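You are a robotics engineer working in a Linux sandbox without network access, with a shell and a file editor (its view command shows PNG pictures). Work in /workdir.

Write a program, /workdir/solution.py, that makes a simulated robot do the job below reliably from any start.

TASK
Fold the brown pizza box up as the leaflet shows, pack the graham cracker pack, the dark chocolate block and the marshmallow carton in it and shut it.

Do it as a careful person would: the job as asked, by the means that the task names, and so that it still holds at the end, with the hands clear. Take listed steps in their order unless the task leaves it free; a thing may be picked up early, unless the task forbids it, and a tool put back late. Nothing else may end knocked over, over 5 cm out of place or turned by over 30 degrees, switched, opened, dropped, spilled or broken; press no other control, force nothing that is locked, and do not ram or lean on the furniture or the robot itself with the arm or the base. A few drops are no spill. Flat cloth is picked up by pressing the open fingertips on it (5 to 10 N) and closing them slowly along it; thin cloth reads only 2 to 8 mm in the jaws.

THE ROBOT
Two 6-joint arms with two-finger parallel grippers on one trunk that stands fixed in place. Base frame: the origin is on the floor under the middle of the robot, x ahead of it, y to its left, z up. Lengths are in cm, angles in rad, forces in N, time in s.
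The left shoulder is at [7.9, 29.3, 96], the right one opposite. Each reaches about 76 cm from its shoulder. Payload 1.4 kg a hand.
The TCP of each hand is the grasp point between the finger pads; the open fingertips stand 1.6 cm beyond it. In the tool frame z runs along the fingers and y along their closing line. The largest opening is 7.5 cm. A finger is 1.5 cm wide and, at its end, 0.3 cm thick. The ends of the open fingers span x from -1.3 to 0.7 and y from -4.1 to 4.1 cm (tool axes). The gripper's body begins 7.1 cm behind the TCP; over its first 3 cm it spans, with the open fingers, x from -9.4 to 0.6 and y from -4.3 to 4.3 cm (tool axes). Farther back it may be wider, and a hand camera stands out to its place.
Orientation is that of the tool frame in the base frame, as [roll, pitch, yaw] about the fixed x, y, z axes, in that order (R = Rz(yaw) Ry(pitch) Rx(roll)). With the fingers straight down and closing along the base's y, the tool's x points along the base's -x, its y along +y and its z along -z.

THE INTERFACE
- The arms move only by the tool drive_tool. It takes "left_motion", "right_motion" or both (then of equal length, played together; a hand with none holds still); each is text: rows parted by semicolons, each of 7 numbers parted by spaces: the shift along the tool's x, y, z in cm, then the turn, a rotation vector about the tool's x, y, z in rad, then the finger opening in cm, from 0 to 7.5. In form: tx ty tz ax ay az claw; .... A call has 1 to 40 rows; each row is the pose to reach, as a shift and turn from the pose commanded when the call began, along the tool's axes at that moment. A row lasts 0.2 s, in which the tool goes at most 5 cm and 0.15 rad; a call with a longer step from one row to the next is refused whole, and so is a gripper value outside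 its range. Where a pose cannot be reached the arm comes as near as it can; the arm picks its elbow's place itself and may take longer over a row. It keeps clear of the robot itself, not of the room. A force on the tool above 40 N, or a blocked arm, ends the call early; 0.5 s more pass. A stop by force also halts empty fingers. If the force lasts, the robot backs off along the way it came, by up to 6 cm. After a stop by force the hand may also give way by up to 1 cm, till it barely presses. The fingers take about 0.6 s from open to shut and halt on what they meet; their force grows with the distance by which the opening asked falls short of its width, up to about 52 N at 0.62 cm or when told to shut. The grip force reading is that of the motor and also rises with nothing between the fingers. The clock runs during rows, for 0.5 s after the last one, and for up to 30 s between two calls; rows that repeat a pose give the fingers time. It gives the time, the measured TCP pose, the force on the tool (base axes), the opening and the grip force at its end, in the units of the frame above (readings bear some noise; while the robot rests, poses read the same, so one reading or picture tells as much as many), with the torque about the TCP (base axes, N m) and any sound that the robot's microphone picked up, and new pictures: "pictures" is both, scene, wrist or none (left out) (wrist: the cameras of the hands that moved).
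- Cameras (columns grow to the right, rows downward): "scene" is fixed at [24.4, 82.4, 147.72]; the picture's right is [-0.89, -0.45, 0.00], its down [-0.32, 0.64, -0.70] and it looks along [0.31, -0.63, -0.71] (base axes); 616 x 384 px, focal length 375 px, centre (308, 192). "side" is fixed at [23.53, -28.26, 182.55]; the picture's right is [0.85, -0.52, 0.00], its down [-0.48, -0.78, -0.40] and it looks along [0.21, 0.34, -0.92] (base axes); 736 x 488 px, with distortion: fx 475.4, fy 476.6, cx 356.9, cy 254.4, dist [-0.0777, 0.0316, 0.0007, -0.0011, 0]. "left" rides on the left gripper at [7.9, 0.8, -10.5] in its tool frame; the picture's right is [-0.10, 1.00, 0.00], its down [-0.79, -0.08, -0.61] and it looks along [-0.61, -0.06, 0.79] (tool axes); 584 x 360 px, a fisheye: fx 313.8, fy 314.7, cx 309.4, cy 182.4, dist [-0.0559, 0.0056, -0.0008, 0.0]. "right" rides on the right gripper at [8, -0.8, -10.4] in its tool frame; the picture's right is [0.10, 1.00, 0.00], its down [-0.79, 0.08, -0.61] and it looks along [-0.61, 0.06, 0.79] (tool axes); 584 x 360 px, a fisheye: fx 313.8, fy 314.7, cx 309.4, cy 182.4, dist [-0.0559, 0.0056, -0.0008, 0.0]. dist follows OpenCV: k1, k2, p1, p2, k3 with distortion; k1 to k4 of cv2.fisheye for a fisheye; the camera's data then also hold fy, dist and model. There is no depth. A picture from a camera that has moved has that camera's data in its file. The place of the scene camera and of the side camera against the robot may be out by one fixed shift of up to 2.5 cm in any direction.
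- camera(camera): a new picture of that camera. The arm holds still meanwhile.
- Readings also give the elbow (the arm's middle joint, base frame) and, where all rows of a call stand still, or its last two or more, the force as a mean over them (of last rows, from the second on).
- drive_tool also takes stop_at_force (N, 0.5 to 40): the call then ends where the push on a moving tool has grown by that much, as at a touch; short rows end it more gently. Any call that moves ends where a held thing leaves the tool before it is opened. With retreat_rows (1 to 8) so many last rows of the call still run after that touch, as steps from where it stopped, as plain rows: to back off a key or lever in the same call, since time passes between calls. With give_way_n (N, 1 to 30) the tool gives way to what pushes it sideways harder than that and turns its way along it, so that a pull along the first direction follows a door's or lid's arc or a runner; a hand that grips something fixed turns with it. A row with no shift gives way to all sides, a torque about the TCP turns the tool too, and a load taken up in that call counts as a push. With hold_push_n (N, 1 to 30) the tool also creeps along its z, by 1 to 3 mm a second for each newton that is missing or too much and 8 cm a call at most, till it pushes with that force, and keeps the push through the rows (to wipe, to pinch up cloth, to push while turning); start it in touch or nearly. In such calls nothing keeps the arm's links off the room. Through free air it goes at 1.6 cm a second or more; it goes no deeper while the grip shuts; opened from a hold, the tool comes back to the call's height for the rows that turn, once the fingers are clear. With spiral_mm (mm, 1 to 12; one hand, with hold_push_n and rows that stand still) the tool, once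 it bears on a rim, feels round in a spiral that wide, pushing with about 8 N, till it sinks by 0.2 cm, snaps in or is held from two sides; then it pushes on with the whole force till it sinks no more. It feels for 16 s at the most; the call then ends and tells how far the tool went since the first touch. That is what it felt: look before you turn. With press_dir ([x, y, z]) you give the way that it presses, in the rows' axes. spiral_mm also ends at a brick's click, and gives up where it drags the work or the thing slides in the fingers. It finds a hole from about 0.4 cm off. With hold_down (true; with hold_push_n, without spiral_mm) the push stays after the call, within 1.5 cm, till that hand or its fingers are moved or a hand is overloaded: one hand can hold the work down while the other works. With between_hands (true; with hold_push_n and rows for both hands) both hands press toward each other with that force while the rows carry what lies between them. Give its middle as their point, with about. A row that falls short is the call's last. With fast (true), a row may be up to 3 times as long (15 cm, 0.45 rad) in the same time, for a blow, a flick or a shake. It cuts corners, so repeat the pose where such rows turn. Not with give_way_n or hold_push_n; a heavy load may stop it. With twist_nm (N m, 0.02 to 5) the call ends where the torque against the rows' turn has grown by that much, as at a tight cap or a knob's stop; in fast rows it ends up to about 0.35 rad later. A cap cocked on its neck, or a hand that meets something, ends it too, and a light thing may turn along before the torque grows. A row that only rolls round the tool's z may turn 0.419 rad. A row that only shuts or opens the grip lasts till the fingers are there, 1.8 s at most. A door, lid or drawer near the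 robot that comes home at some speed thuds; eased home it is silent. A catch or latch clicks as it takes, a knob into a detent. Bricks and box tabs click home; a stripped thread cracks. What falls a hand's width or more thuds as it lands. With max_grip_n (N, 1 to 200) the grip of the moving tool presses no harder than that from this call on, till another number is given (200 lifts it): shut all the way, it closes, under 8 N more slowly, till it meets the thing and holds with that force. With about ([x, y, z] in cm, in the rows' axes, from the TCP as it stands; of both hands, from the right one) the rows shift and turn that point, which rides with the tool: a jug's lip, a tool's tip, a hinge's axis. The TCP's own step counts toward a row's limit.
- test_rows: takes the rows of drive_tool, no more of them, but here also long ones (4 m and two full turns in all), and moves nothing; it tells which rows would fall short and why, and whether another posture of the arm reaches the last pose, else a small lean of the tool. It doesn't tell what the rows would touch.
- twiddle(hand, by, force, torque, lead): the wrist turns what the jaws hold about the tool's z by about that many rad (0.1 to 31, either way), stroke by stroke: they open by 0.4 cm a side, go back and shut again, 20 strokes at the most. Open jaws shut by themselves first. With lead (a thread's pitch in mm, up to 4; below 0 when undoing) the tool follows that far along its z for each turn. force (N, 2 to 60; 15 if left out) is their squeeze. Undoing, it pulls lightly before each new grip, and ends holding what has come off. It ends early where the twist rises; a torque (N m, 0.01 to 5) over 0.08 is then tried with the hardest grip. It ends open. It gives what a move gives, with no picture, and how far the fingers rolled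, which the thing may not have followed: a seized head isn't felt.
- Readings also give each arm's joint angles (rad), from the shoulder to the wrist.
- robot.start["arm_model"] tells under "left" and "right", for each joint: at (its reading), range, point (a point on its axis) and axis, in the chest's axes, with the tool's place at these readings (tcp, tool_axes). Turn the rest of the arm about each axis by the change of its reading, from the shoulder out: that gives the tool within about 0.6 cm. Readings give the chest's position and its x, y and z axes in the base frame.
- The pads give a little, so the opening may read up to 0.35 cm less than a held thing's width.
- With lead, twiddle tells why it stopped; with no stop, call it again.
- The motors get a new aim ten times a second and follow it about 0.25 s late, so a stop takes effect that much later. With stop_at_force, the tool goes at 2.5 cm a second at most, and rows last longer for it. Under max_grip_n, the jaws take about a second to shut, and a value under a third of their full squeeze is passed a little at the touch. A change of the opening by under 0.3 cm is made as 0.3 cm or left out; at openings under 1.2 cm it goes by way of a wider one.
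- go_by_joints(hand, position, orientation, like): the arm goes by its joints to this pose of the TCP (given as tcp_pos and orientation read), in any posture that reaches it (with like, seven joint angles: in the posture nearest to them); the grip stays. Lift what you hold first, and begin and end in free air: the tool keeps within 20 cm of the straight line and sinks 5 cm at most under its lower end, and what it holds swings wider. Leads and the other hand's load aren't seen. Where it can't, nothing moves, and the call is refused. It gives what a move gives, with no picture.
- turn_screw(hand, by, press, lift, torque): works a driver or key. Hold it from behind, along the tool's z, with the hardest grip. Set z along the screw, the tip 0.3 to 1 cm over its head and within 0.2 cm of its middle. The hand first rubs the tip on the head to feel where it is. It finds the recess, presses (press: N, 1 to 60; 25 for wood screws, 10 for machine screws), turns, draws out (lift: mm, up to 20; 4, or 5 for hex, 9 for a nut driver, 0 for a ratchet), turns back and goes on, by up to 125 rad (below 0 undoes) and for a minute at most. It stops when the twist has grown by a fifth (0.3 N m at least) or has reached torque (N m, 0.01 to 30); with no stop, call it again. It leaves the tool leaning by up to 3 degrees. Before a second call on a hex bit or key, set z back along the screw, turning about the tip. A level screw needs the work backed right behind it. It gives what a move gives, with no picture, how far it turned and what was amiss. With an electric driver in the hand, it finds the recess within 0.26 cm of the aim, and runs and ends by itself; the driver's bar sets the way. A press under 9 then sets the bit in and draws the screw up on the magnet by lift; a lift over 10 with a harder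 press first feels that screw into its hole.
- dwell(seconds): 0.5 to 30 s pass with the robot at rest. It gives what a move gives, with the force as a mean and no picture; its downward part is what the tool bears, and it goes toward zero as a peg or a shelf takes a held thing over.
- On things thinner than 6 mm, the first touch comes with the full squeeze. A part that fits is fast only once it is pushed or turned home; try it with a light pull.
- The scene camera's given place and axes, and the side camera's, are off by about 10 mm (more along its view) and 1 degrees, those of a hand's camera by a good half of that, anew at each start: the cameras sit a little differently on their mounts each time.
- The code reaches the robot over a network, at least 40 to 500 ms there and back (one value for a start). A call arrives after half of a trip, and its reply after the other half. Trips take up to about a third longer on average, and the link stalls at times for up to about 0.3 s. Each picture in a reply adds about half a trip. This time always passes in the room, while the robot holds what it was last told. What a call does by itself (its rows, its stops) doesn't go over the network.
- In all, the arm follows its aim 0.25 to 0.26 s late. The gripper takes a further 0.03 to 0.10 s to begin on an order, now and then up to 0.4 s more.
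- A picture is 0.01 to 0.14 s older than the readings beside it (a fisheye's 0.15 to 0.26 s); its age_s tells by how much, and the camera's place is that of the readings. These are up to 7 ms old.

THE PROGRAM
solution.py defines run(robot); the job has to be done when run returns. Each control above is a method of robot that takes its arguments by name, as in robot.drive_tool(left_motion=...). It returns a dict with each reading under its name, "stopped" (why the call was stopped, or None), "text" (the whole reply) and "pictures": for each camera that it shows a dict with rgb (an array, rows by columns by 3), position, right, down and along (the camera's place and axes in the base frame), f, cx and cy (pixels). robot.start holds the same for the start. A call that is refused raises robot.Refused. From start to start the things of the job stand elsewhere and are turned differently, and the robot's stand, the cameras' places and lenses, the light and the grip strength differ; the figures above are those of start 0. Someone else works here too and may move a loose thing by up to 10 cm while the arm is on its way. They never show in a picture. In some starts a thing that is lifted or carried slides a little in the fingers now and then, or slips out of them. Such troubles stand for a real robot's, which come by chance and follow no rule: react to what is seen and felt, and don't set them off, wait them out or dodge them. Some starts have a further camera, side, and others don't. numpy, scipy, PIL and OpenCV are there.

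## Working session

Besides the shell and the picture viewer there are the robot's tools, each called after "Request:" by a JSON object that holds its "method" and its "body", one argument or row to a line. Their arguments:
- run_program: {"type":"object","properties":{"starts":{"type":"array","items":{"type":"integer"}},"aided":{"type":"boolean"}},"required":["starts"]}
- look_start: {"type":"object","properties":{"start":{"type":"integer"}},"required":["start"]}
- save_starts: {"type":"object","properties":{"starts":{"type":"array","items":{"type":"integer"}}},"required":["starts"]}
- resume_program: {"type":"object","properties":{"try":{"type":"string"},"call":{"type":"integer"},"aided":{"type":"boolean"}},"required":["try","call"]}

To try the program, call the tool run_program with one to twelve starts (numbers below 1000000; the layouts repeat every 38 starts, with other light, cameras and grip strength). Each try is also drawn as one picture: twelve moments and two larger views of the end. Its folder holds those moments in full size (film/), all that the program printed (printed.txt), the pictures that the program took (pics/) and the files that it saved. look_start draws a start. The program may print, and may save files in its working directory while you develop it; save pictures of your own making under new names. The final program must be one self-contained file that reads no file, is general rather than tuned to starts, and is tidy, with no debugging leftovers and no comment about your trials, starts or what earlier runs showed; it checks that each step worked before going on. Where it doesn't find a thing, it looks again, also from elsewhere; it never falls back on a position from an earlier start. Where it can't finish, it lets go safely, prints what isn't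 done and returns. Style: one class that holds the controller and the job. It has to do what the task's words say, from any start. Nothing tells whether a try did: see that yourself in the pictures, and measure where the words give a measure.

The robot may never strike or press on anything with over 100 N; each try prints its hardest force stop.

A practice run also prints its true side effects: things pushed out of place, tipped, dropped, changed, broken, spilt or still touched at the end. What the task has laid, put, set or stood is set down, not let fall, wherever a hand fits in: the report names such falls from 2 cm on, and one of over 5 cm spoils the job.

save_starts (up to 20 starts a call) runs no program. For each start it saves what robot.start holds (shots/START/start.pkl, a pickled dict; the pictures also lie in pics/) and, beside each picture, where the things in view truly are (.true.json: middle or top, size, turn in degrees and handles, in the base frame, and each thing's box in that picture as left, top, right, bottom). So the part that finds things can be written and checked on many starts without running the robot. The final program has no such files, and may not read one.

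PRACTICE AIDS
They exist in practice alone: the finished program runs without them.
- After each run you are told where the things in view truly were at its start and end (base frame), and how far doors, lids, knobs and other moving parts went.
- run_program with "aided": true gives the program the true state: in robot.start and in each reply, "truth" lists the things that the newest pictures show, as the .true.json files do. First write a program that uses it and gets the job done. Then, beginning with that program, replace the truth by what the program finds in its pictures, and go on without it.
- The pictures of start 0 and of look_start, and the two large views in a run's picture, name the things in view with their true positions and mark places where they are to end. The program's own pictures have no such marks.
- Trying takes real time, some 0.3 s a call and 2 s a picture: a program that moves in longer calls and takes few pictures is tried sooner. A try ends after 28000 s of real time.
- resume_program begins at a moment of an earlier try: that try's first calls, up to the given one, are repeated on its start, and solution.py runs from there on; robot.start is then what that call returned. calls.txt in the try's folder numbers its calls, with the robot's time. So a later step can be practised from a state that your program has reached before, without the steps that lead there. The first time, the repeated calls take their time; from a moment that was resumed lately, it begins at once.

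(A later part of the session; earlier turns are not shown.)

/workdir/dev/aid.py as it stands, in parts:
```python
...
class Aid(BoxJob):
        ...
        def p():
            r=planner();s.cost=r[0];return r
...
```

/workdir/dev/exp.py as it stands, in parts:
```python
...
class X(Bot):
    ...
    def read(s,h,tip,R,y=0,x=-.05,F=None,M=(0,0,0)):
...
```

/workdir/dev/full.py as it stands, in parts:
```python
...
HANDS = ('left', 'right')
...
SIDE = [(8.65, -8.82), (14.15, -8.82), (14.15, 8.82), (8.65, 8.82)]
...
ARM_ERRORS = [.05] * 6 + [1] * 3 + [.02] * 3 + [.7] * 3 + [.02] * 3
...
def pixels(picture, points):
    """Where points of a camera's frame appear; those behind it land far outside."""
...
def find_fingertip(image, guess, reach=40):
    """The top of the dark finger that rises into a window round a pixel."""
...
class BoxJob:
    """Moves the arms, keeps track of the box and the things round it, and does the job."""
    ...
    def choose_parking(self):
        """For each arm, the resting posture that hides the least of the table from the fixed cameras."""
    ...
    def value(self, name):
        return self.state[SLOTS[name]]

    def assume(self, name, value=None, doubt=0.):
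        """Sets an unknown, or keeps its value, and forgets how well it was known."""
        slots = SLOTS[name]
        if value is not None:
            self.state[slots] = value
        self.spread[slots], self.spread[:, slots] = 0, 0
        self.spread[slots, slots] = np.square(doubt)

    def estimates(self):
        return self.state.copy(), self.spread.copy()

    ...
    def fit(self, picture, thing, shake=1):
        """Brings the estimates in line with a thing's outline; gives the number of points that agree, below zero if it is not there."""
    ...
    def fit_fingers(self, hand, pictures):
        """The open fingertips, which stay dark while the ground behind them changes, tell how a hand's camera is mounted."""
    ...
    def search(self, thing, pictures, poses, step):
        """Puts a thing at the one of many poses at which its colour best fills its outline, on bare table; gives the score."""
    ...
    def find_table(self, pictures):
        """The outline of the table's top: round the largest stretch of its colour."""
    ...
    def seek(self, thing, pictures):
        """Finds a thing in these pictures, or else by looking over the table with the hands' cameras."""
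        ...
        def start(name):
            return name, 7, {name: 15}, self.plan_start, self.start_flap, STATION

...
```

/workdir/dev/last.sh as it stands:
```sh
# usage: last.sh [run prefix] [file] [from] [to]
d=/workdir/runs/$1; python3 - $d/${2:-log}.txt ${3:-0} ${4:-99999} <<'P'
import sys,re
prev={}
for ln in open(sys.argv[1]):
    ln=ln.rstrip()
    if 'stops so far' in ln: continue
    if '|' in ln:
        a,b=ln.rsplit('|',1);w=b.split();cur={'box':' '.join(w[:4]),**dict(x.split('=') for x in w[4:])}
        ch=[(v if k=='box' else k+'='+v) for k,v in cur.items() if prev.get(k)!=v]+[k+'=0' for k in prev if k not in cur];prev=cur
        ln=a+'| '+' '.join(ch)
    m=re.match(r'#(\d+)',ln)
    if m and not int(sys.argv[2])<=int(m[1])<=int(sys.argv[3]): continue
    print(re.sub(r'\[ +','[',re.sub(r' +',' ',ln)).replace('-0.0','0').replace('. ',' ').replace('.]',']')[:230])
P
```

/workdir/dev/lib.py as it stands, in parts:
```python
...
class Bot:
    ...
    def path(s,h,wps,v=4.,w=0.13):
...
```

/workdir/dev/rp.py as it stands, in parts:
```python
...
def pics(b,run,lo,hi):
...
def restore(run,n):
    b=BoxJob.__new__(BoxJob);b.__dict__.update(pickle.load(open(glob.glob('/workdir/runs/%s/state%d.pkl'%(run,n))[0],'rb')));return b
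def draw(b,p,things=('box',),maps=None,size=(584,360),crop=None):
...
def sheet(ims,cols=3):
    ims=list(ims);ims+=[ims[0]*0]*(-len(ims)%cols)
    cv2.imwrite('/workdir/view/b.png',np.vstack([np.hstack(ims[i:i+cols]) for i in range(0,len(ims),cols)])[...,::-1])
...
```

```bash
cd /workdir && bash dev/last.sh 081_start4 moves 0 9999 | awk '/lock_front iw/{f=1} f{print} /seen/{if(f)exit}' | cut -c1-150
```

```text
#382 lock_front iw c2 r t=1074/1404
#385 l glance 51 [-0 0 -0] e[0.5 -0.9 0.5] nbe-4 fw-6 wt+8
#386 l hold_down [-3 3 1.6] at [-2.7 3.1 1.8] F -1 0 0 g0.00 | 
#387 l hold_down [-3 3 0.2] at [-2.8 3.2 0.6] F -1 1 2 g0.00 | 
#388 l hold_down [-2.8 3.2 0.6] at [-2.6 3.1 0.9] F 1 0 22 g0.00 L9/0.30 | 
#390 r glance 68 [-0 0.1 0 ] e[0.5 -0.8 0.5] nbe-4 fw-5 wt+8
#391 r lock_front [0 -16.4 7.2] at [-0.2 -16.6 7 ] F -3 0 0 g7.01 | 
#392 r shove [0 -7.9 9.2] at [-0.2 -8.7 8.5] F -2 -2 1 g7.01 | nfe=90 ffe=90 fw=90 wt=4 iw=14
#393 r shove [0 -5.6 8.2] at [-0.2 -7.1 7.6] F 1 -3 3 g7.01 | nfe=91 ffe=91 wt=30 iw=28
#394 r shove [0 -5.1 7.3] at [-0.1 -6.4 6.2] F -1 -4 5 g7.01 | nfe=93 ffe=94 fw=91 wt=62 iw=27
#395 r shove [0 -5.1 6.4] at [-0.1 -6.3 5.4] F 2 -2 6 g7.04 | ns=88 fs=88 nfe=94 ffe=95 wt=77 iw=28
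#396 r lock_front [0 -5.4 5.2] at [-0.1 -6.2 4.1] F 1 0 7 g4.90 | ns=90 fs=90 nfe=92 ffe=92 fw=90 wt=97 iw=31
#397 r lock_front [0 -6 4.1] at [-0.1 -6.4 3.1] F 0 1 5 g4.03 | nfe=91 ffe=91 iw=44
#398 r lock_front [0 -9.3 1 ] at [-0.4 -9.4 0.6] F -3 -2 3 g3.13 | nfe=90 ffe=90 iw=57
#399 r lock_front [0 -9.3 1 ] at [-0.6 -9.5 0.6] F -3 -3 3 g2.85 | wt=94 iw=66
#400 r lock_front [0 -9.3 1 ] at [-0.5 -9.5 0.6] F 2 -1 -3 g0.90 | 43.8 6.3 y2 t0 wt=69 iw=111
#401 r lock_front [0 -9.3 1 ] at [-0.4 -9.5 0.5] F 1 0 -2 g0.84 | wt=68 iw=112
#402 r lock_front [0 -8.8 1 ] at [-0.4 -8.9 0.5] F 2 2 -3 g0.84 | 
#403 r lock_front [0 -8.8 1 ] at [-0.4 -9 0.5] F 2 2 -1 g0.93 | wt=69 iw=111
#404 r lock_front [0 -8.8 0.8] at [-0.3 -9 0.5] F 4 3 9 g0.93 | wt=79 iw=101
#405 r lock_front [0 -8.8 2.6] at [-0.1 -9 2.2] F 0 -1 -1 g1.24 | iw=100
#406 r lock_front [0 -8.8 2.6] at [-0.1 -8.9 2.3] F 3 2 1 g0.93 | wt=80 iw=101
#407 >> heard: click, click
#407 r lock_front [0 -8.8 0.8] at [0.1 -8.9 0.4] F -1 -1 9 g0.93 | fs=89 wt=82 iw=99
#408 r lock_front [0 -8.8 10 ] at [-0.1 -8.9 9.6] F -2 -1 -1 g4.03 | wt=81 iw=98
#409 l withdraw [-2.5 3 9 ] at [-2.7 3.1 8.6] F -1 0 -1 g0.00 | 
#418 seen e[0.6 -1.0 -0.4] ns-3 nbe-4 | 
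```

```bash
cd /workdir && for r in 081_start4 081_start17 081_start22 081_start32 081_start36 081_start5 081_start31; do python3 - $r <<'E'
import sys,re
r=sys.argv[1];on=None
for ln in open('/workdir/runs/%s/moves.txt'%r):
    w=ln.split()
    if len(w)>2 and w[1]=='crease' and w[2] in('ns','fs'): on=w[2];out=[r[4:],on,w[4]];print_=0
    elif on and len(w)>2 and w[2]=='shove':
        m=re.search(r'at \[(.*?)\] F (\S+) (\S+) (\S+)',ln);p=[float(x) for x in m[1].split()];a=re.search(r' %s=(\d+)'%on,ln)
        import math
        out.append('%s r%.1f F%s,%s'%(a and a[1],math.hypot(8.65-abs(p[0]),p[2]),m[2],m[4]))
    elif on and 'seen' in ln:
        a=re.search(r' %s=(\d+)'%on,ln.split('|')[1]);e=re.search(r'%se=(\S+)'%(on[0]+'f'),ln.split('|')[1]);print(*out[:3],' | '.join(out[-4:]),'=>',a[1],e and e[1]);on=None
E
done; bash dev/last.sh 081_start31 moves 255 312 | cut -c1-170
```

```text
start4 ns l 139 r4.6 F-7,8 | 142 r4.7 F-2,14 | 143 r3.9 F1,14 | 144 r3.9 F-3,16 => 87 -9
start4 fs l 139 r4.4 F5,7 | 141 r4.1 F2,13 | 142 r3.8 F1,14 | 143 r3.7 F-2,15 => 86 -6
start17 ns l 139 r4.6 F-8,9 | 142 r4.5 F-5,14 | 144 r4.3 F-3,16 | 145 r4.1 F-3,15 => 88 -12
start17 fs l 139 r4.3 F4,7 | 140 r4.0 F2,11 | 141 r3.9 F4,12 | 142 r3.9 F2,13 => 86 -7
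start22 ns l 139 r4.8 F-6,8 | 142 r4.4 F-3,15 | 144 r4.3 F-6,16 | 144 r3.9 F-8,16 => 87 -11
start22 fs l 140 r4.3 F7,8 | 141 r4.1 F3,13 | 142 r3.9 F2,14 | 143 r3.8 F2,14 => 86 -8
start32 ns l 140 r4.7 F-6,9 | 143 r4.8 F-1,17 | 145 r4.7 F-3,18 | 146 r4.7 F-1,19 => 92 -28
start36 ns l 139 r4.7 F-8,9 | 141 r3.9 F-2,12 | 143 r3.7 F1,13 | 144 r3.7 F1,14 => 87 -9
start36 fs l 139 r4.2 F5,6 | 141 r3.9 F3,10 | 142 r3.6 F4,12 | 143 r3.6 F3,13 => 87 -9
start5 ns r 138 r4.6 F3,7 | 141 r4.5 F-7,13 | 143 r4.5 F-5,14 | 144 r4.6 F0,15 => 88 -12
start5 fs r 138 r4.4 F6,6 | 140 r4.4 F1,11 | 142 r4.5 F6,12 | 143 r4.4 F2,14 => 87 -9
start31 ns l 136 r4.1 F-10,7 | 138 r4.1 F-10,14 | 140 r4.2 F-6,14 | 141 r4.2 F-2,15 => 85 -1
start31 fs r 135 r4.1 F5,1 | 138 r4.3 F-2,4 | 140 r4.3 F6,6 | 110 r4.3 F-1,0 => 83 None
#255 seen e[-1.4 -0.5 -1.0] | 
#255 crease ns c1 l t=694/912
#257 r glance 56 [0.2 0.1 -0.4] e[-1.2 -0.5 -1.4]
#258 r hold_down [0 -18 1.4] at [0.3 -17.9 1.9] F -3 -2 1 g0.00 | 
#259 r hold_down [0 -18 -0] at [0.2 -17.9 0.6] F 4 1 0 g0.00 | 
#260 r hold_down [0.2 -17.9 0.4] at [0.5 -17.7 0.8] F -2 0 24 g0.00 L11/0.24 | 
#262 l glance 72 [-0 -0.3 0.2] e[-1.2 -0.8 -1.2]
#263 l crease [-8.3 0 4.4] at [-8 0.4 4 ] F -11 3 1 g3.53 | 43.2 9.1 y22 t2 ns=105 wt=1 iw=1 bw=-2 l=-1
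#264 l shove [-8.3 0 4.4] at [-7.5 0.6 3.8] F 0 -2 -3 g1.61 | 43.6 9.3 y21 t1 bw=-1 wt=0 iw=0
#265 l shove [-7.2 0 4.2] at [-7.2 0.7 3.9] F 0 -4 -1 g1.61 | 43.8 9.3 y20 t1 ns=109 wt=1 iw=1 bw=-2
#266 l shove [-6.4 0 3.8] at [-6.5 0.8 3.5] F -8 1 0 g1.61 | 44.0 9.4 y20 t0 ns=116 wt=0 iw=0 bw=0
#267 l shove [-5.6 0 3.2] at [-5.9 0.8 3 ] F -4 1 2 g1.61 | ns=131 l=0
#268 l shove [-5 0 2.4] at [-5.7 0.8 2.9] F -10 2 7 g1.64 | ns=136 nfe=-1 nbe=-1
#269 l shove [-4.6 0 1.5] at [-5.6 0.8 2.8] F -10 4 14 g1.64 | ns=138 nfe=-4 nbe=-4
#270 l shove [-4.6 0 1.5] at [-5.5 0.7 2.8] F -6 1 14 g1.64 | ns=140 nfe=-7 nbe=-7
#271 l shove [-4.6 0 1.5] at [-5.5 0.7 2.8] F -2 -1 15 g1.64 | ns=141 nfe=-9 nbe=-9
#273 >> stopped in row 7 (left hand): the held thing left the tool; the commanded pose is now the measured one
#273 l crease [-8.3 0 4.4] at [-6.3 0.7 3.2] F 0 -2 0 g1.58 | 44.8 9.8 y21 t0 ns=106 nfe=-1 nbe=-1
#273 TROUBLE the left arm stopped: stopped in row 7 (left hand): the held thing left the tool; the commanded pose is now the measured one ['crease:1313', 'move:675', 'dri
#275 l release at [-4.9 0.4 2.7] F 2 -1 0 g4.09 | 46.2 10.5 y23 t0 ns=85
#276 l withdraw [-4.9 0.4 10.9] at [-4.9 0.5 10.7] F 0 0 -1 g4.09 | 
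#277 r release at [0.9 -17.3 0.8] F -2 0 1 g2.48 | 46.2 10.1 y23 t0
#278 r withdraw [0.9 -17.3 8.5] at [0.4 -17.5 7.3] F 6 1 -1 g2.48 | 
#289 seen e[-1.8 -0.5 -1.5] ns+3 nfe+9 | 
#289 crease fs c1 r t=772/1039
#292 l glance 122 [0.2 0.2 -0.1] e[-1.5 -0.3 -1.6] ns+3 nfe+9
#293 l hold_down [0 13 1.4] at [0.1 12.9 1.7] F -4 0 2 g0.00 | 
#294 l hold_down [0 13 0] at [0.1 12.9 0.8] F -1 0 4 g0.00 | 
#295 l hold_down [0.1 12.9 0.4] at [0 12.9 0.6] F 1 -1 27 g0.00 L9/0.26 | 
#297 r glance 50 [-0 -0.1 0.3] e[-1.6 -0.3 -1.4] ns+3
#298 r crease [8.5 -3 4.5] at [7.8 -3 3.4] F 12 6 -2 g3.50 | fs=112
#299 r shove [8.5 -3 4.5] at [7.8 -2.8 4.1] F 10 5 -1 g1.64 | 46.2 10.1 y22 t0 fs=109
#300 r shove [7.3 -3 4.2] at [6.9 -2.7 3.6] F 5 3 1 g1.67 | fs=122
#301 r shove [6.4 -3 3.8] at [6.2 -2.9 3.3] F 5 4 1 g1.67 | fs=135
#302 r shove [5.6 -3 3.2] at [5.9 -2.9 3.3] F -2 -1 4 g1.71 L7/0.23 | 46.1 10.0 y22 t0 fs=138 ffe=-4 fbe=-4
#303 r shove [5 -3 2.4] at [5.9 -2.9 3.3] F 6 5 6 g1.71 L10/0.31 | fs=140 ffe=-7 fbe=-7
#304 >> stopped in row 1 (right hand): the arm was blocked (hand on something outside); the commanded pose is now the measured one
#304 r shove [5 -3 2.4] at [6.7 -2.8 3.8] F -1 0 0 g1.64 | 45.1 9.7 y21 t0 fs=110 ffe=0 fbe=0
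#304 TROUBLE the right arm stopped: stopped in row 1 (right hand): the arm was blocked (hand on something outside); the commanded pose is now the measured one ['crease:13
#306 r release at [5.3 -3 2.9] F 0 0 0 g4.19 | 44.6 9.6 y19 t0 fs=99
#307 r withdraw [5.3 -3 11.1] at [4.7 -3.1 9.6] F -6 -5 -2 g4.19 | 44.3 9.4 y18 t0 fs=83
#308 l release at [0.1 12.2 1 ] F 3 0 4 g2.45 | 44.2 9.8 y18 t0 ns=84
#309 l withdraw [0.1 12.2 8.8] at [-0.6 13 7.6] F -1 0 -2 g2.48 | 44.2 9.9 y18 t0
```

```bash
cd /workdir && bash dev/last.sh 081_start31 moves 441 545 | grep -v hold_down | cut -c1-150
```

```text
#442 r glance 127 [0.1 0.1 -0.1] e[-1.3 -0.3 -0.7] ffe+4 fw-10 iw+20
#443 r lock_front [0 -16.3 7 ] at [-0.2 -16.3 6.5] F -2 -1 1 g6.97 | 
#444 r shove [0 -7.9 9.2] at [-0.2 -8.8 8.4] F 0 -3 1 g6.97 | nfe=90 ffe=90 fw=90 wt=5 iw=16
#445 r shove [0 -5.6 8.2] at [-0.2 -7.3 7.6] F -3 -7 5 g6.94 | fs=83 nfe=111 ffe=109 fw=92 wt=25 iw=28
#446 r shove [0 -5.1 7.3] at [-0.2 -6.5 6.3] F -1 -5 7 g6.97 | nfe=112 wt=58
#447 r shove [0 -5.1 6.4] at [-0.2 -6.5 6.2] F -3 -4 10 g6.97 | fs=84 wt=59
#448 r lock_front [0 -5.4 5.2] at [-0.1 -6.4 6.3] F -2 -5 14 g4.96 | wt=61
#449 r lock_front [0 -6 4.1] at [-0.1 -6.3 6.3] F -1 -5 15 g4.00 | ns=85 fs=85 wt=62 iw=29
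#450 r lock_front [0 -9.3 1 ] at [-0.3 -9.5 5.2] F -3 -6 16 g3.32 | ns=86 fs=86 wt=63
#451 r lock_front [0 -9.3 1 ] at [-0.3 -9.5 6.3] F -3 -5 18 g2.98 | fw=91 wt=65
#452 r lock_front [0 -9.3 1 ] at [-0.1 -8.6 6.2] F 2 3 16 g0.00 | ns=88 fs=88 nfe=109 ffe=110 wt=75 iw=18
#453 r lock_front [0 -9.3 1 ] at [-0 -8.7 6.1] F 3 3 15 g0.00 | 
#454 r lock_front [0 -8.8 1 ] at [-0.1 -8 6.2] F 0 0 15 g0.00 | 
#455 r lock_front [0 -8.8 1 ] at [-0.1 -8 6.2] F 0 0 15 g0.00 | 
#456 r lock_front [0 -8.8 0.8] at [-0 -7.9 6.2] F -2 -2 26 g0.00 L9/0.13 | fs=89 nfe=110 ffe=111 wt=79 iw=14
#457 r lock_front [0 -8.8 2.6] at [-0.1 -7.5 6 ] F -3 -2 9 g1.36 | ns=89 fs=90 nfe=100 ffe=104 fw=88 wt=84
#458 r lock_front [0 -8.8 2.6] at [-0.1 -8.1 6 ] F -1 -1 9 g0.00 | ns=88 fs=89 nfe=97 ffe=103 fw=90 wt=83
#459 r lock_front [0 -8.8 0.8] at [0 -7.9 6 ] F -3 -2 25 g0.00 L9/0.12 | ns=90 fs=91 fw=91 wt=87 iw=18
#460 r lock_front [0 -8.8 2.6] at [-0 -7.6 5.9] F -3 -1 10 g1.33 | ns=89 nfe=90 ffe=96 fw=87 wt=90
#461 r lock_front [0 -8.8 2.6] at [-0 -7.9 5.8] F 1 1 9 g0.00 | fs=90 nfe=91 fw=90 wt=89
#462 r lock_front [0 -8.8 0.8] at [0.1 -6.3 0.5] F 3 6 8 g0.00 | ns=90 nfe=90 ffe=90 wt=97 iw=62
#463 r lock_front [0 -8.8 10 ] at [-0.2 -8.7 9.7] F -4 -3 -1 g4.00 | 42.6 8.5 y7 t0 ns=85 fs=84 nfe=86 ffe=88 fw=52 wt=57 iw=34
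#464 l withdraw [-2.9 2.8 9 ] at [-3.1 2.7 8.7] F 0 0 -3 g0.00 | 
#473 seen e[-1.3 -0.3 -0.8] ffe+4 wt-11 iw+12 | 
#473 lock_front iw c3 r t=1233/1657
#476 l glance 114 [-0.1 -0.1 0.1] e[-1.4 -0.4 -0.8] ffe+4 wt-11 iw+12
#481 r glance 74 [0.2 0 0.1] e[-1.3 -0.4 -0.7] ffe+4 wt-10 iw+12
#482 r lock_front [0 -9.3 7.8] at [-0.1 -9.4 7.9] F -3 -1 1 g6.94 | 
#483 r shove [0 -7.9 9.3] at [-0.4 -8.2 8.3] F 0 1 -1 g6.94 | fw=55
#484 r shove [0 -5.7 8.3] at [-0.4 -6.3 7.5] F -2 -1 1 g6.94 | fw=63 wt=64 iw=36
#485 r shove [0 -5.1 7.4] at [-0.4 -5.6 6.8] F -3 -2 2 g6.94 | ffe=93 fw=68 wt=67 iw=37
#486 r shove [0 -5.1 6.4] at [-0.2 -5.3 6.5] F -1 0 6 g6.97 | nfe=91 ffe=100 fw=73 wt=66 iw=38
#487 r lock_front [0 -5.3 5.2] at [-0.2 -5.7 5.2] F -2 -2 10 g5.05 | ns=90 fs=92 nfe=89 ffe=99 wt=52 iw=68
#488 r lock_front [0 -6 4.1] at [-0.1 -6.2 5.1] F -2 -3 12 g4.34 | ns=89 fw=77 wt=24 iw=97
#489 r lock_front [0 -9.3 1 ] at [-0.3 -9.3 4.1] F -4 -7 16 g3.69 | ns=88 fw=83 wt=-2 iw=123
#490 r lock_front [0 -9.3 1 ] at [-0.4 -9.2 4.4] F -2 -4 13 g3.38 | ns=87 nfe=90 fw=89 wt=1 iw=126
#491 r lock_front [0 -9.3 1 ] at [-0.4 -8.5 4.3] F 0 -1 10 g2.48 | nfe=91 ffe=97 fw=91 wt=3 iw=131
#492 r lock_front [0 -9.3 1 ] at [-0.3 -9.5 4.4] F 0 0 9 g0.84 | ns=88 fs=91 nfe=90 ffe=90 wt=50 iw=126
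#493 r lock_front [0 -8.8 1 ] at [-0.3 -8.8 4.3] F -1 0 10 g0.81 | wt=55 iw=124
#494 r lock_front [0 -8.8 1 ] at [-0.3 -8.9 4.3] F -2 -3 9 g0.90 | fw=90 wt=57 iw=120
#495 r lock_front [0 -8.8 0.8] at [0.1 -8.8 0.8] F -3 -1 11 g0.90 | wt=61 iw=118
#496 r lock_front [0 -8.8 2.6] at [-0.4 -8.9 1.6] F 1 1 -2 g1.12 | fs=88 wt=56 iw=120
#497 r lock_front [0 -8.8 2.6] at [-0.5 -8.9 1.6] F 2 2 0 g0.90 | wt=60
#498 r lock_front [0 -8.8 0.8] at [-0.3 -8.9 0.5] F 0 2 11 g0.93 | wt=61 iw=118
#499 r lock_front [0 -8.8 2.6] at [-0.5 -8.9 1.6] F 0 2 -3 g1.30 | wt=56 iw=119
#500 r lock_front [0 -8.8 2.6] at [-0.5 -9 1.6] F 1 1 -3 g0.90 | wt=60 iw=120
#501 r lock_front [0 -8.8 0.8] at [-0.3 -8.9 0.9] F 2 2 11 g0.93 | wt=61 iw=118
#502 r lock_front [0 -8.8 10 ] at [-0.3 -8.8 9.4] F -1 -1 -1 g4.03 | ns=85 fs=84 nfe=86 ffe=88 fw=52 wt=27 iw=74
#503 l withdraw [-3.1 2.9 9 ] at [-3.2 3.1 8.7] F 0 -1 -4 g0.00 | 
#512 seen e[-1.3 -0.3 -0.7] ffe+5 wt+18 iw-18 | 
#512 lock_front iw c5 r t=1335/1919
#515 l glance 58 [-0.1 -0 -0.1] e[-1.3 -0.3 -0.8] ffe+5 wt+18 iw-18
#520 r glance 79 [0.2 -0 0.6] e[-1.2 -0.4 -0.2] ffe+5 wt+19 iw-18
#521 r lock_front [0 -9.2 7.3] at [-0.1 -9.3 7.6] F -3 -2 1 g7.01 | 
#522 r shove [0 -8 9.3] at [-0.7 -8.2 8.3] F 3 0 -1 g7.01 | 
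#523 r shove [0 -5.7 8.4] at [-0.7 -6.3 7.3] F 0 -2 2 g7.01 | 
#524 r shove [0 -5.2 7.5] at [-0.4 -5.7 6.6] F -2 -1 1 g7.01 | 
#525 r shove [0 -5.1 6.5] at [-0.2 -5.6 5.7] F -1 -1 2 g7.01 | 
#526 r lock_front [0 -5.3 5.3] at [-1.1 -7.3 3 ] F -1 -1 6 g5.21 | fw=37 wt=19 iw=93
#527 r lock_front [0 -5.9 4.1] at [-1.2 -7.7 2.5] F -1 -2 8 g5.15 | fw=38 iw=95
#528 r lock_front [0 -9.3 1 ] at [-1.4 -11 1 ] F -6 -5 9 g5.15 | ns=86 fs=86 nfe=100 ffe=103 fw=50 wt=24 iw=96
#529 r lock_front [0 -9.3 1 ] at [-1.5 -10.6 1.6] F -6 -6 9 g5.12 | ns=92 fs=92 nfe=120 ffe=124 fw=66 wt=22
#530 r lock_front [0 -9.3 1 ] at [-1.5 -9.9 1.4] F -1 2 4 g5.12 | nfe=118
#531 r lock_front [0 -9.3 1 ] at [-1.6 -10 1.2] F 1 0 3 g5.12 | ns=90 fs=90 nfe=103 ffe=109 fw=60 wt=24
#532 r lock_front [0 -8.8 1 ] at [-1.5 -9.4 1.2] F 0 1 4 g5.12 | 
#533 r lock_front [0 -8.8 1 ] at [-1.5 -9.5 1.2] F -1 0 3 g5.18 | nfe=101 ffe=107 wt=25 iw=95
#534 r lock_front [0 -8.8 0.8] at [-0.8 -9.2 0.6] F 2 0 11 g5.12 | nfe=100 ffe=105 wt=27 iw=93
#535 r lock_front [0 -8.8 2.6] at [-0.9 -9.2 1.3] F 1 2 -3 g5.12 | ns=85 fs=84 nfe=86 ffe=89 fw=63 wt=24 iw=85
#536 r lock_front [0 -8.8 2.6] at [-0.9 -9.2 1.4] F 0 0 -2 g5.08 | iw=84
#537 >> stopped in row 22 (right hand): the held thing left the tool; the commanded pose is now the measured one
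#537 r lock_front [0 -8.8 0.8] at [-0.5 -9.8 0.6] F -1 0 -1 g4.93 | 42.8 8.7 y7 t0 ffe=84 fw=56 wt=29 iw=82
#537 TROUBLE the right arm stopped: stopped in row 22 (right hand): the held thing left the tool; the commanded pose is now the measured one ['lock_fr
#539 r release [-0.5 -9.8 0.8] at [-0.6 -9.9 0.6] F 2 2 0 g4.93 | 42.7 8.6 y7 t0
#540 r release at [-0.7 -10 0.7] F 2 1 1 g7.44 | 42.7 8.7 y7 t0 fw=52 wt=27 iw=74
#541 r withdraw [-0.7 -10 8.6] at [-0.9 -10.1 8.1] F 5 4 -1 g7.44 | 
#542 l release at [-0.3 5.1 1.6] F 2 0 4 g2.45 | 42.9 8.7 y7 t0 fs=83
#543 l withdraw [-0.3 5.1 9.2] at [-0.4 5.2 7.8] F 4 0 -2 g2.45 | 
```

```bash
cd /workdir/dev && cat > t60.py <<'E'
from rp import *
b=restore('081_start31',43);b.cameras={}
print(b.value('left')*100,b.value('right')*100,b.table)
P=pics(b,'081_start31',5,43)
sheet([draw(b,p,maps='box',size=(380,234)) for p in P if p['name'] in HANDS][:16],4)
E
python3 t60.py
```

```text
[  -3.4   -3.4   -4.    13.8   -0.2   -2.    91.5  -11.6  118.8   -1.7   -0.8   -0.7 -117.1  -23.6  235.5    1.     1.7   -1.2] [   1.6    0.6    1.1    0.4    4.     2.4  -15.4   10.6  120.8   -1.    -1.4    0.  -108.1   20.9   66.8    0.8    0.5   -2. ] 75.35018990408982
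```

View /workdir/view/b.png

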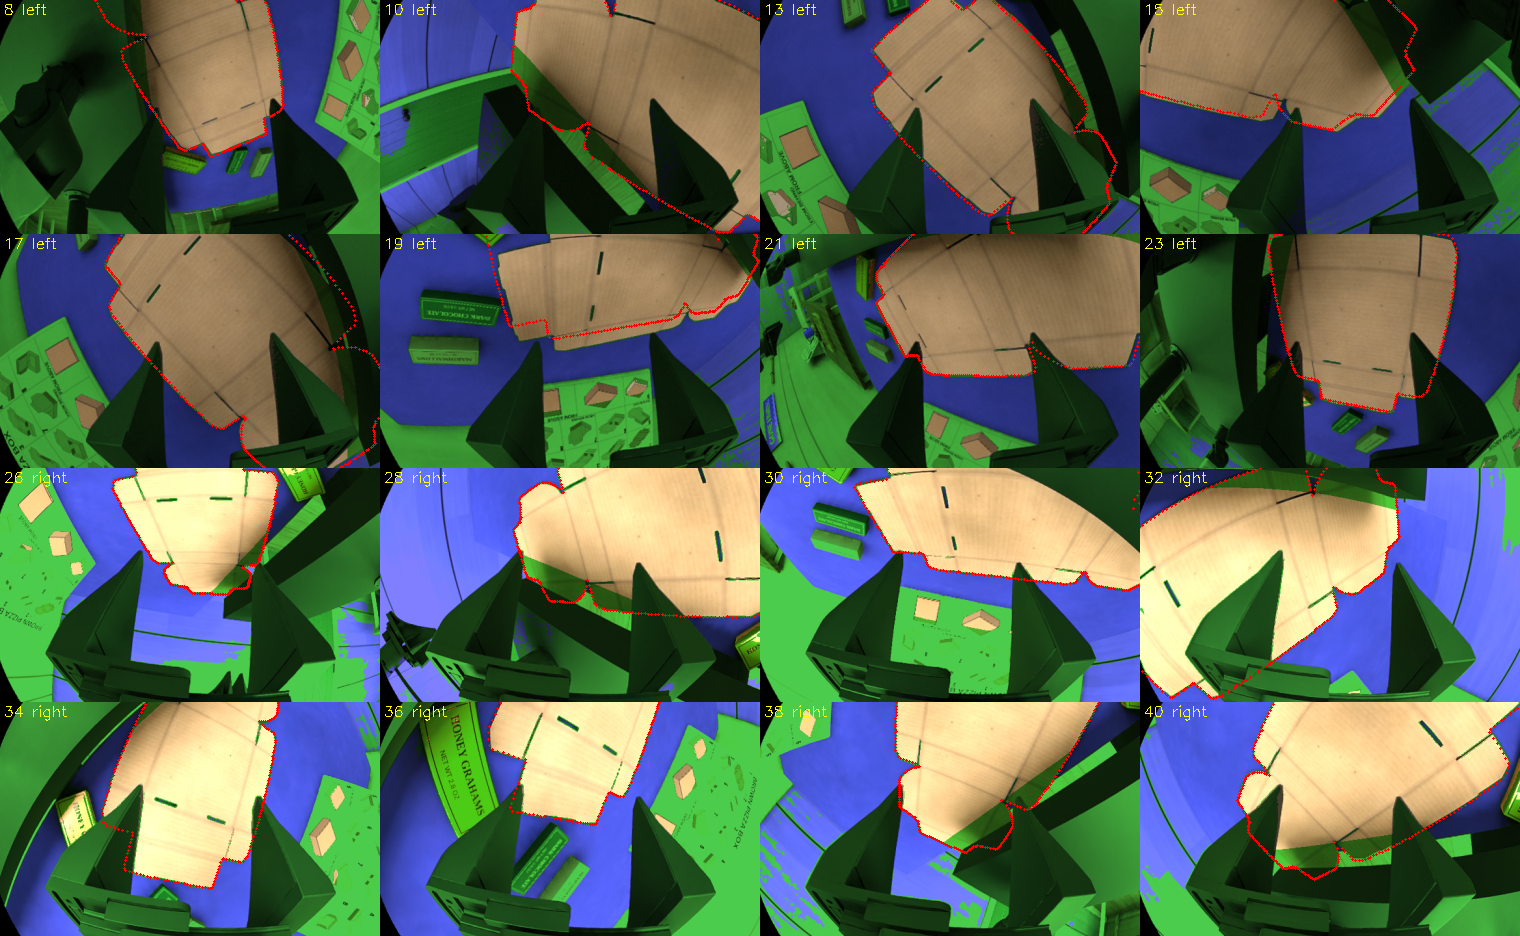

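```bash
cd /workdir/dev && cat > t63.py <<'E'
from rp import *
import full
def fresh(run):
    n=int(run.split('start')[1]);d='/workdir/runs/'+run
    class F: start=start(n)
    S=min(int(os.path.basename(f)[5:-4]) for f in glob.glob(d+'/state*.pkl'))
    if 'NO SIDE' in open(d+'/log.txt').read(): F.start['pictures'].pop('side')
    b=BoxJob(F);b.choose_parking();b.find_table(b.cameras.values())
    P=pics(b,run,0,S);k=len(b.fixed);b.seek('box',P[:k])
    return b,{h:[p for p in P if p['name']==h][:8] for h in HANDS}
if __name__=='__main__':
  for run in sys.argv[1:]:
    b,T=fresh(run);e=b.estimates()
    for h in HANDS[:1]:
      for order in (range(8),range(7,-1,-1),(0,7,6,5,4,3,2,1),(4,5,6,7,0,1,2,3)):
        b.state,b.spread=e[0].copy(),e[1].copy();before=b.estimates();t0=time.time()
        for shake in (8,3,1):
            rough,(b.state,b.spread)=b.value(h),(before[0].copy(),before[1].copy())
            b.assume(h,rough,ARM_ERRORS);b.fit_fingers(h,T[h])
            c={k:int(b.fit(T[h][k],'box',shake)) for k in order}
            print(run,h,shake,[c[k] for k in range(8)],sum(c.values()),(b.value(h)/ARM_ERRORS).round(1),b.box,'%.1f'%b.table)
        print('%.1fs'%(time.time()-t0))
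E
python3 t63.py 081_start31 | cut -c1-220; grep -h survey ../runs/08*/log.txt ../runs/077*/log.txt | sed 's/\(dcb\|gcp\|mc\)\[[^]]*\][-0-9]*//g' | cut -c1-170
```

```text
081_start31 left 8 [91, 0, 84, 71, 80, 120, 100, 83] 629 [-0.3  0.6 -1.7  2.1 -0.4 -0.7 -0.2 -0.1  1.1 -0.   0.1  0.2 -2.8 -0.5  5.2  0.3  0.6 -1.9] [31.5 19.9  0.4] 73.6
081_start31 left 3 [93, 31, 86, 73, 79, 126, 99, 87] 674 [-0.2  0.2 -1.1  2.2 -0.3 -0.4  0.4  0.1  1.2 -0.3 -0.3 -0.2 -0.3 -1.7  2.4  0.1  0.4 -1.7] [30.4 19.6  0.4] 75.7
081_start31 left 1 [92, 32, 80, -22, 56, -87, 88, 83] 322 [-0.7 -0.7 -0.8  2.8 -0.  -0.4  0.9 -0.1  1.4 -0.9 -0.4 -0.3 -1.7 -0.3  3.4  0.5  0.8 -0.6] [30.4 20.   0.4] 75.5
2.1s
081_start31 left 8 [89, -9, 85, 76, 82, 126, 101, 86] 636 [-0.2  0.6 -1.7  2.1 -0.4 -0.7 -0.1 -0.1  1.2 -0.   0.2  0.2 -2.7 -0.4  5.2  0.5  0.5 -1.8] [31.5 19.8  0.4] 73.4
081_start31 left 3 [92, 30, 87, 79, 83, 134, 101, 85] 691 [-0.2  0.2 -1.1  2.2 -0.3 -0.3  0.4  0.1  1.3 -0.2 -0.1 -0.2 -0.2 -1.6  2.4  0.2  0.3 -1.5] [30.4 19.6  0.4] 75.7
081_start31 left 1 [89, -13, 45, -28, 72, -75, 98, 87] 275 [-1.2 -0.4 -1.2  2.8 -0.4 -1.6  0.7 -0.   1.7 -1.2  0.4  0.2 -2.7 -0.2  4.   0.1  2.  -1.1] [30.7 19.9  0.4] 74.9
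2.1s
081_start31 left 8 [91, -14, 86, 76, 80, 126, 103, 85] 633 [-0.2  0.5 -1.7  2.1 -0.4 -0.7 -0.1 -0.   1.1 -0.2  0.2  0.2 -2.7 -0.4  5.2  0.4  0.5 -1.8] [31.4 19.7  0.4] 73.5
081_start31 left 3 [93, 30, 87, 78, 79, 129, 101, 86] 683 [-0.2  0.2 -1.1  2.2 -0.3 -0.3  0.4  0.1  1.2 -0.3 -0.2 -0.2 -0.2 -1.6  2.4  0.1  0.3 -1.5] [30.4 19.6  0.4] 75.7
081_start31 left 1 [93, 32, -43, -29, -37, -114, 99, 86] 87 [-0.3 -0.3 -2.1  3.8  0.4 -0.2  0.6  0.2  1.3 -1.5 -1.  -0.2 -2.4  0.1  4.5  1.   0.5 -1.4] [31.1 19.6  0.4] 75.7
2.2s
081_start31 left 8 [88, -9, 85, 76, 79, 136, 101, 85] 641 [-0.2  0.7 -1.7  2.  -0.4 -0.7 -0.2 -0.2  1.1  0.3 -0.1  0.2 -2.7 -0.4  5.2  0.5  0.6 -1.8] [31.6 20.   0.4] 73.5
081_start31 left 3 [93, 29, 87, 75, 80, 124, 101, 87] 676 [-0.2  0.3 -1.1  2.2 -0.3 -0.3  0.4 -0.   1.2 -0.2 -0.3 -0.1 -0.3 -1.6  2.5  0.1  0.4 -1.5] [30.3 19.5  0.4] 75.7
081_start31 left 1 [-38, -39, -60, -26, 80, 127, 95, 31] 170 [ 0.   2.3 -2.7  2.2 -0.2 -0.4  0.  -0.1  1.9 -0.6 -1.5  0.1 -2.5 -0.3  4.2  0.2  1.2 -1.8] [31.9 19.9  0.4] 74.6
2.0s
#42 survey e[0.2 0.3 0.6] z74.57 [7, 93, 95, 99, 58, 160, 157, 50] [185, 110, 130, 107, 129, 145, 131, 102, 196, 196, 128, 123, 35, 40, 52, 51, 46, 30] | 37.2 10.2 y-15 t
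#38 survey e[0.1 -0.0 -1.3]  z74.25 [90, 155, 105, 196, 142, 160, 149, 108] [167, 91, 134, 240, 110, 42, 49, 39] | 37.7 25.7 y-26 t0 
#43 survey e[-0.2 -0.8 -0.4] z74.59 [215, 83, 80, 114, 125, 102, 134, 130] [198, 131, 182, 135, 142, 116, 167, 151, 254, 260, 142, 139, 40, 46, 52, 41, 46, 0] | 38.7 9.6 
#43 survey e[-0.6 0.2 -0.0] z75.35 [92, 37, 80, -21, 56, -88, 87, 82] [88, 37, 121, 92, 89, 68, 43, 63, 127, 133, 121, 141, 40, 47, 52, 52, 14, 26] | 31.0 19.7 y21 t0 
#44 survey e[0.5 -0.1 0.7] z73.95 [140, 111, 70, 126, 93, 95, 104, 176] [161, 105, 141, 155, 129, 128, 97, 166, 196, 260, 129, 120, 38, 47, 52, 46, 44, 30] | 31.4 16.7 y-
#59 survey e[-0.9 -0.8 0.4]  z74.97 [116, 138, 162, 116, 134, 207, 144, 103] [113, 120, 141, 119, 71, 211, 23, 51, 43] | 49.0 10.1 y21 t0 
#42 survey e[0.5 -1.0 -0.0] z73.97 [163, 97, 131, 123, 96, 105, 109, 127] [196, 103, 96, 107, 105, 98, 150, 111, 193, 197, 118, 142, 44, 40, 52, 52, 52, 35] | 51.6 10.8 y
#40 survey e[0.4 0.6 0.4] z75.37 [174, 155, 74, 112, 61, 109, 116, 97] [94, 112, 132, 131, 133, 182, 197, 89, 139, 28, 29, 28, 52, 13, 44] | 47.6 19.4 y-14 t0 
#42 survey e[-0.2 0.2 -0.4] z75.04 [170, 46, 87, 155, 123, 92, 58, 61] [162, 87, 160, 101, 112, 108, 152, 138, 177, 185, 124, 127, 29, 48, 52, 52, 40, 47] | 46.1 24.6 y33
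#43 survey e[-0.3 0.6 0.3] z74.64 [235, 124, 190, 122, 141, 133, 129, 144] [201, 140, 114, 159, 161, 144, 218, 122, 192, 255, 56, 127, 0, 47, 0, 48, 49, 0] | 50.6 20.5 y1
#59 survey e[-0.5 -0.2 -0.0] z75.18 [92, 35, 88, 69, 75, 118, 100, 86] [10, 10, 72, 0, 8, 24, 74, 15, 127, 133, 41, -19, -28, -15, 13, 38, 58, 11, 43, -20, 0, -15, 15, 38
#42 survey e[0.5 -1.0 -0.0] z74.01 [161, 98, 130, 123, 95, 107, 111, 125] [197, 103, 157, 124, 169, 98, 86, 100, 194, 197, 119, 142, 41, 41, 52, 52, 52, 38] | 51.6 10.8 y
```

```bash
cd /workdir/dev && cat > t64.py <<'E'
from t63 import *
ims=[]
for run in ['081_start31','077_start31','081_start36','081_start17']:
    b,T=fresh(run)
    for h in HANDS:
        P=T[h];image=np.quantile([p['smooth'].max(-1) for p in P],.7,axis=0);offset,mount=b.mounts[h]
        uv=pixels(P[0],(np.array([(.7,-3.9,1.6),(.7,3.9,1.6)])-offset)@mount);f=np.array([find_fingertip(image,u) for u in uv])
        print(run,h,(f-uv).ravel())
        im=cv2.cvtColor(image.astype(np.uint8),cv2.COLOR_GRAY2RGB)
        for u in uv: cv2.circle(im,tuple(int(x) for x in u),2,(0,255,0),-1)
        for u in f:
            if np.isfinite(u).all(): cv2.circle(im,tuple(int(x) for x in u),2,(255,0,0),-1)
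        ims.append(im[70:250,130:490])
sheet(ims,4)
E
python3 t64.py
```

```text
081_start31 left [-29.1   5.9  26.3  10.9]
081_start31 right [ -9.8 -14.2   4.1  -9.6]
077_start31 left [-29.1   8.4  26.3  10.9]
077_start31 right [ -9.8 -14.2   4.1  -9.6]
081_start36 left [ 5.  23.2  3.3 22.5]
081_start36 right [-3.6 -5.3 -3.2 -5. ]
081_start17 left [-9.5 10.6 -7.7 10.1]
081_start17 right [  4.9 -12.4   3.  -12.1]
```

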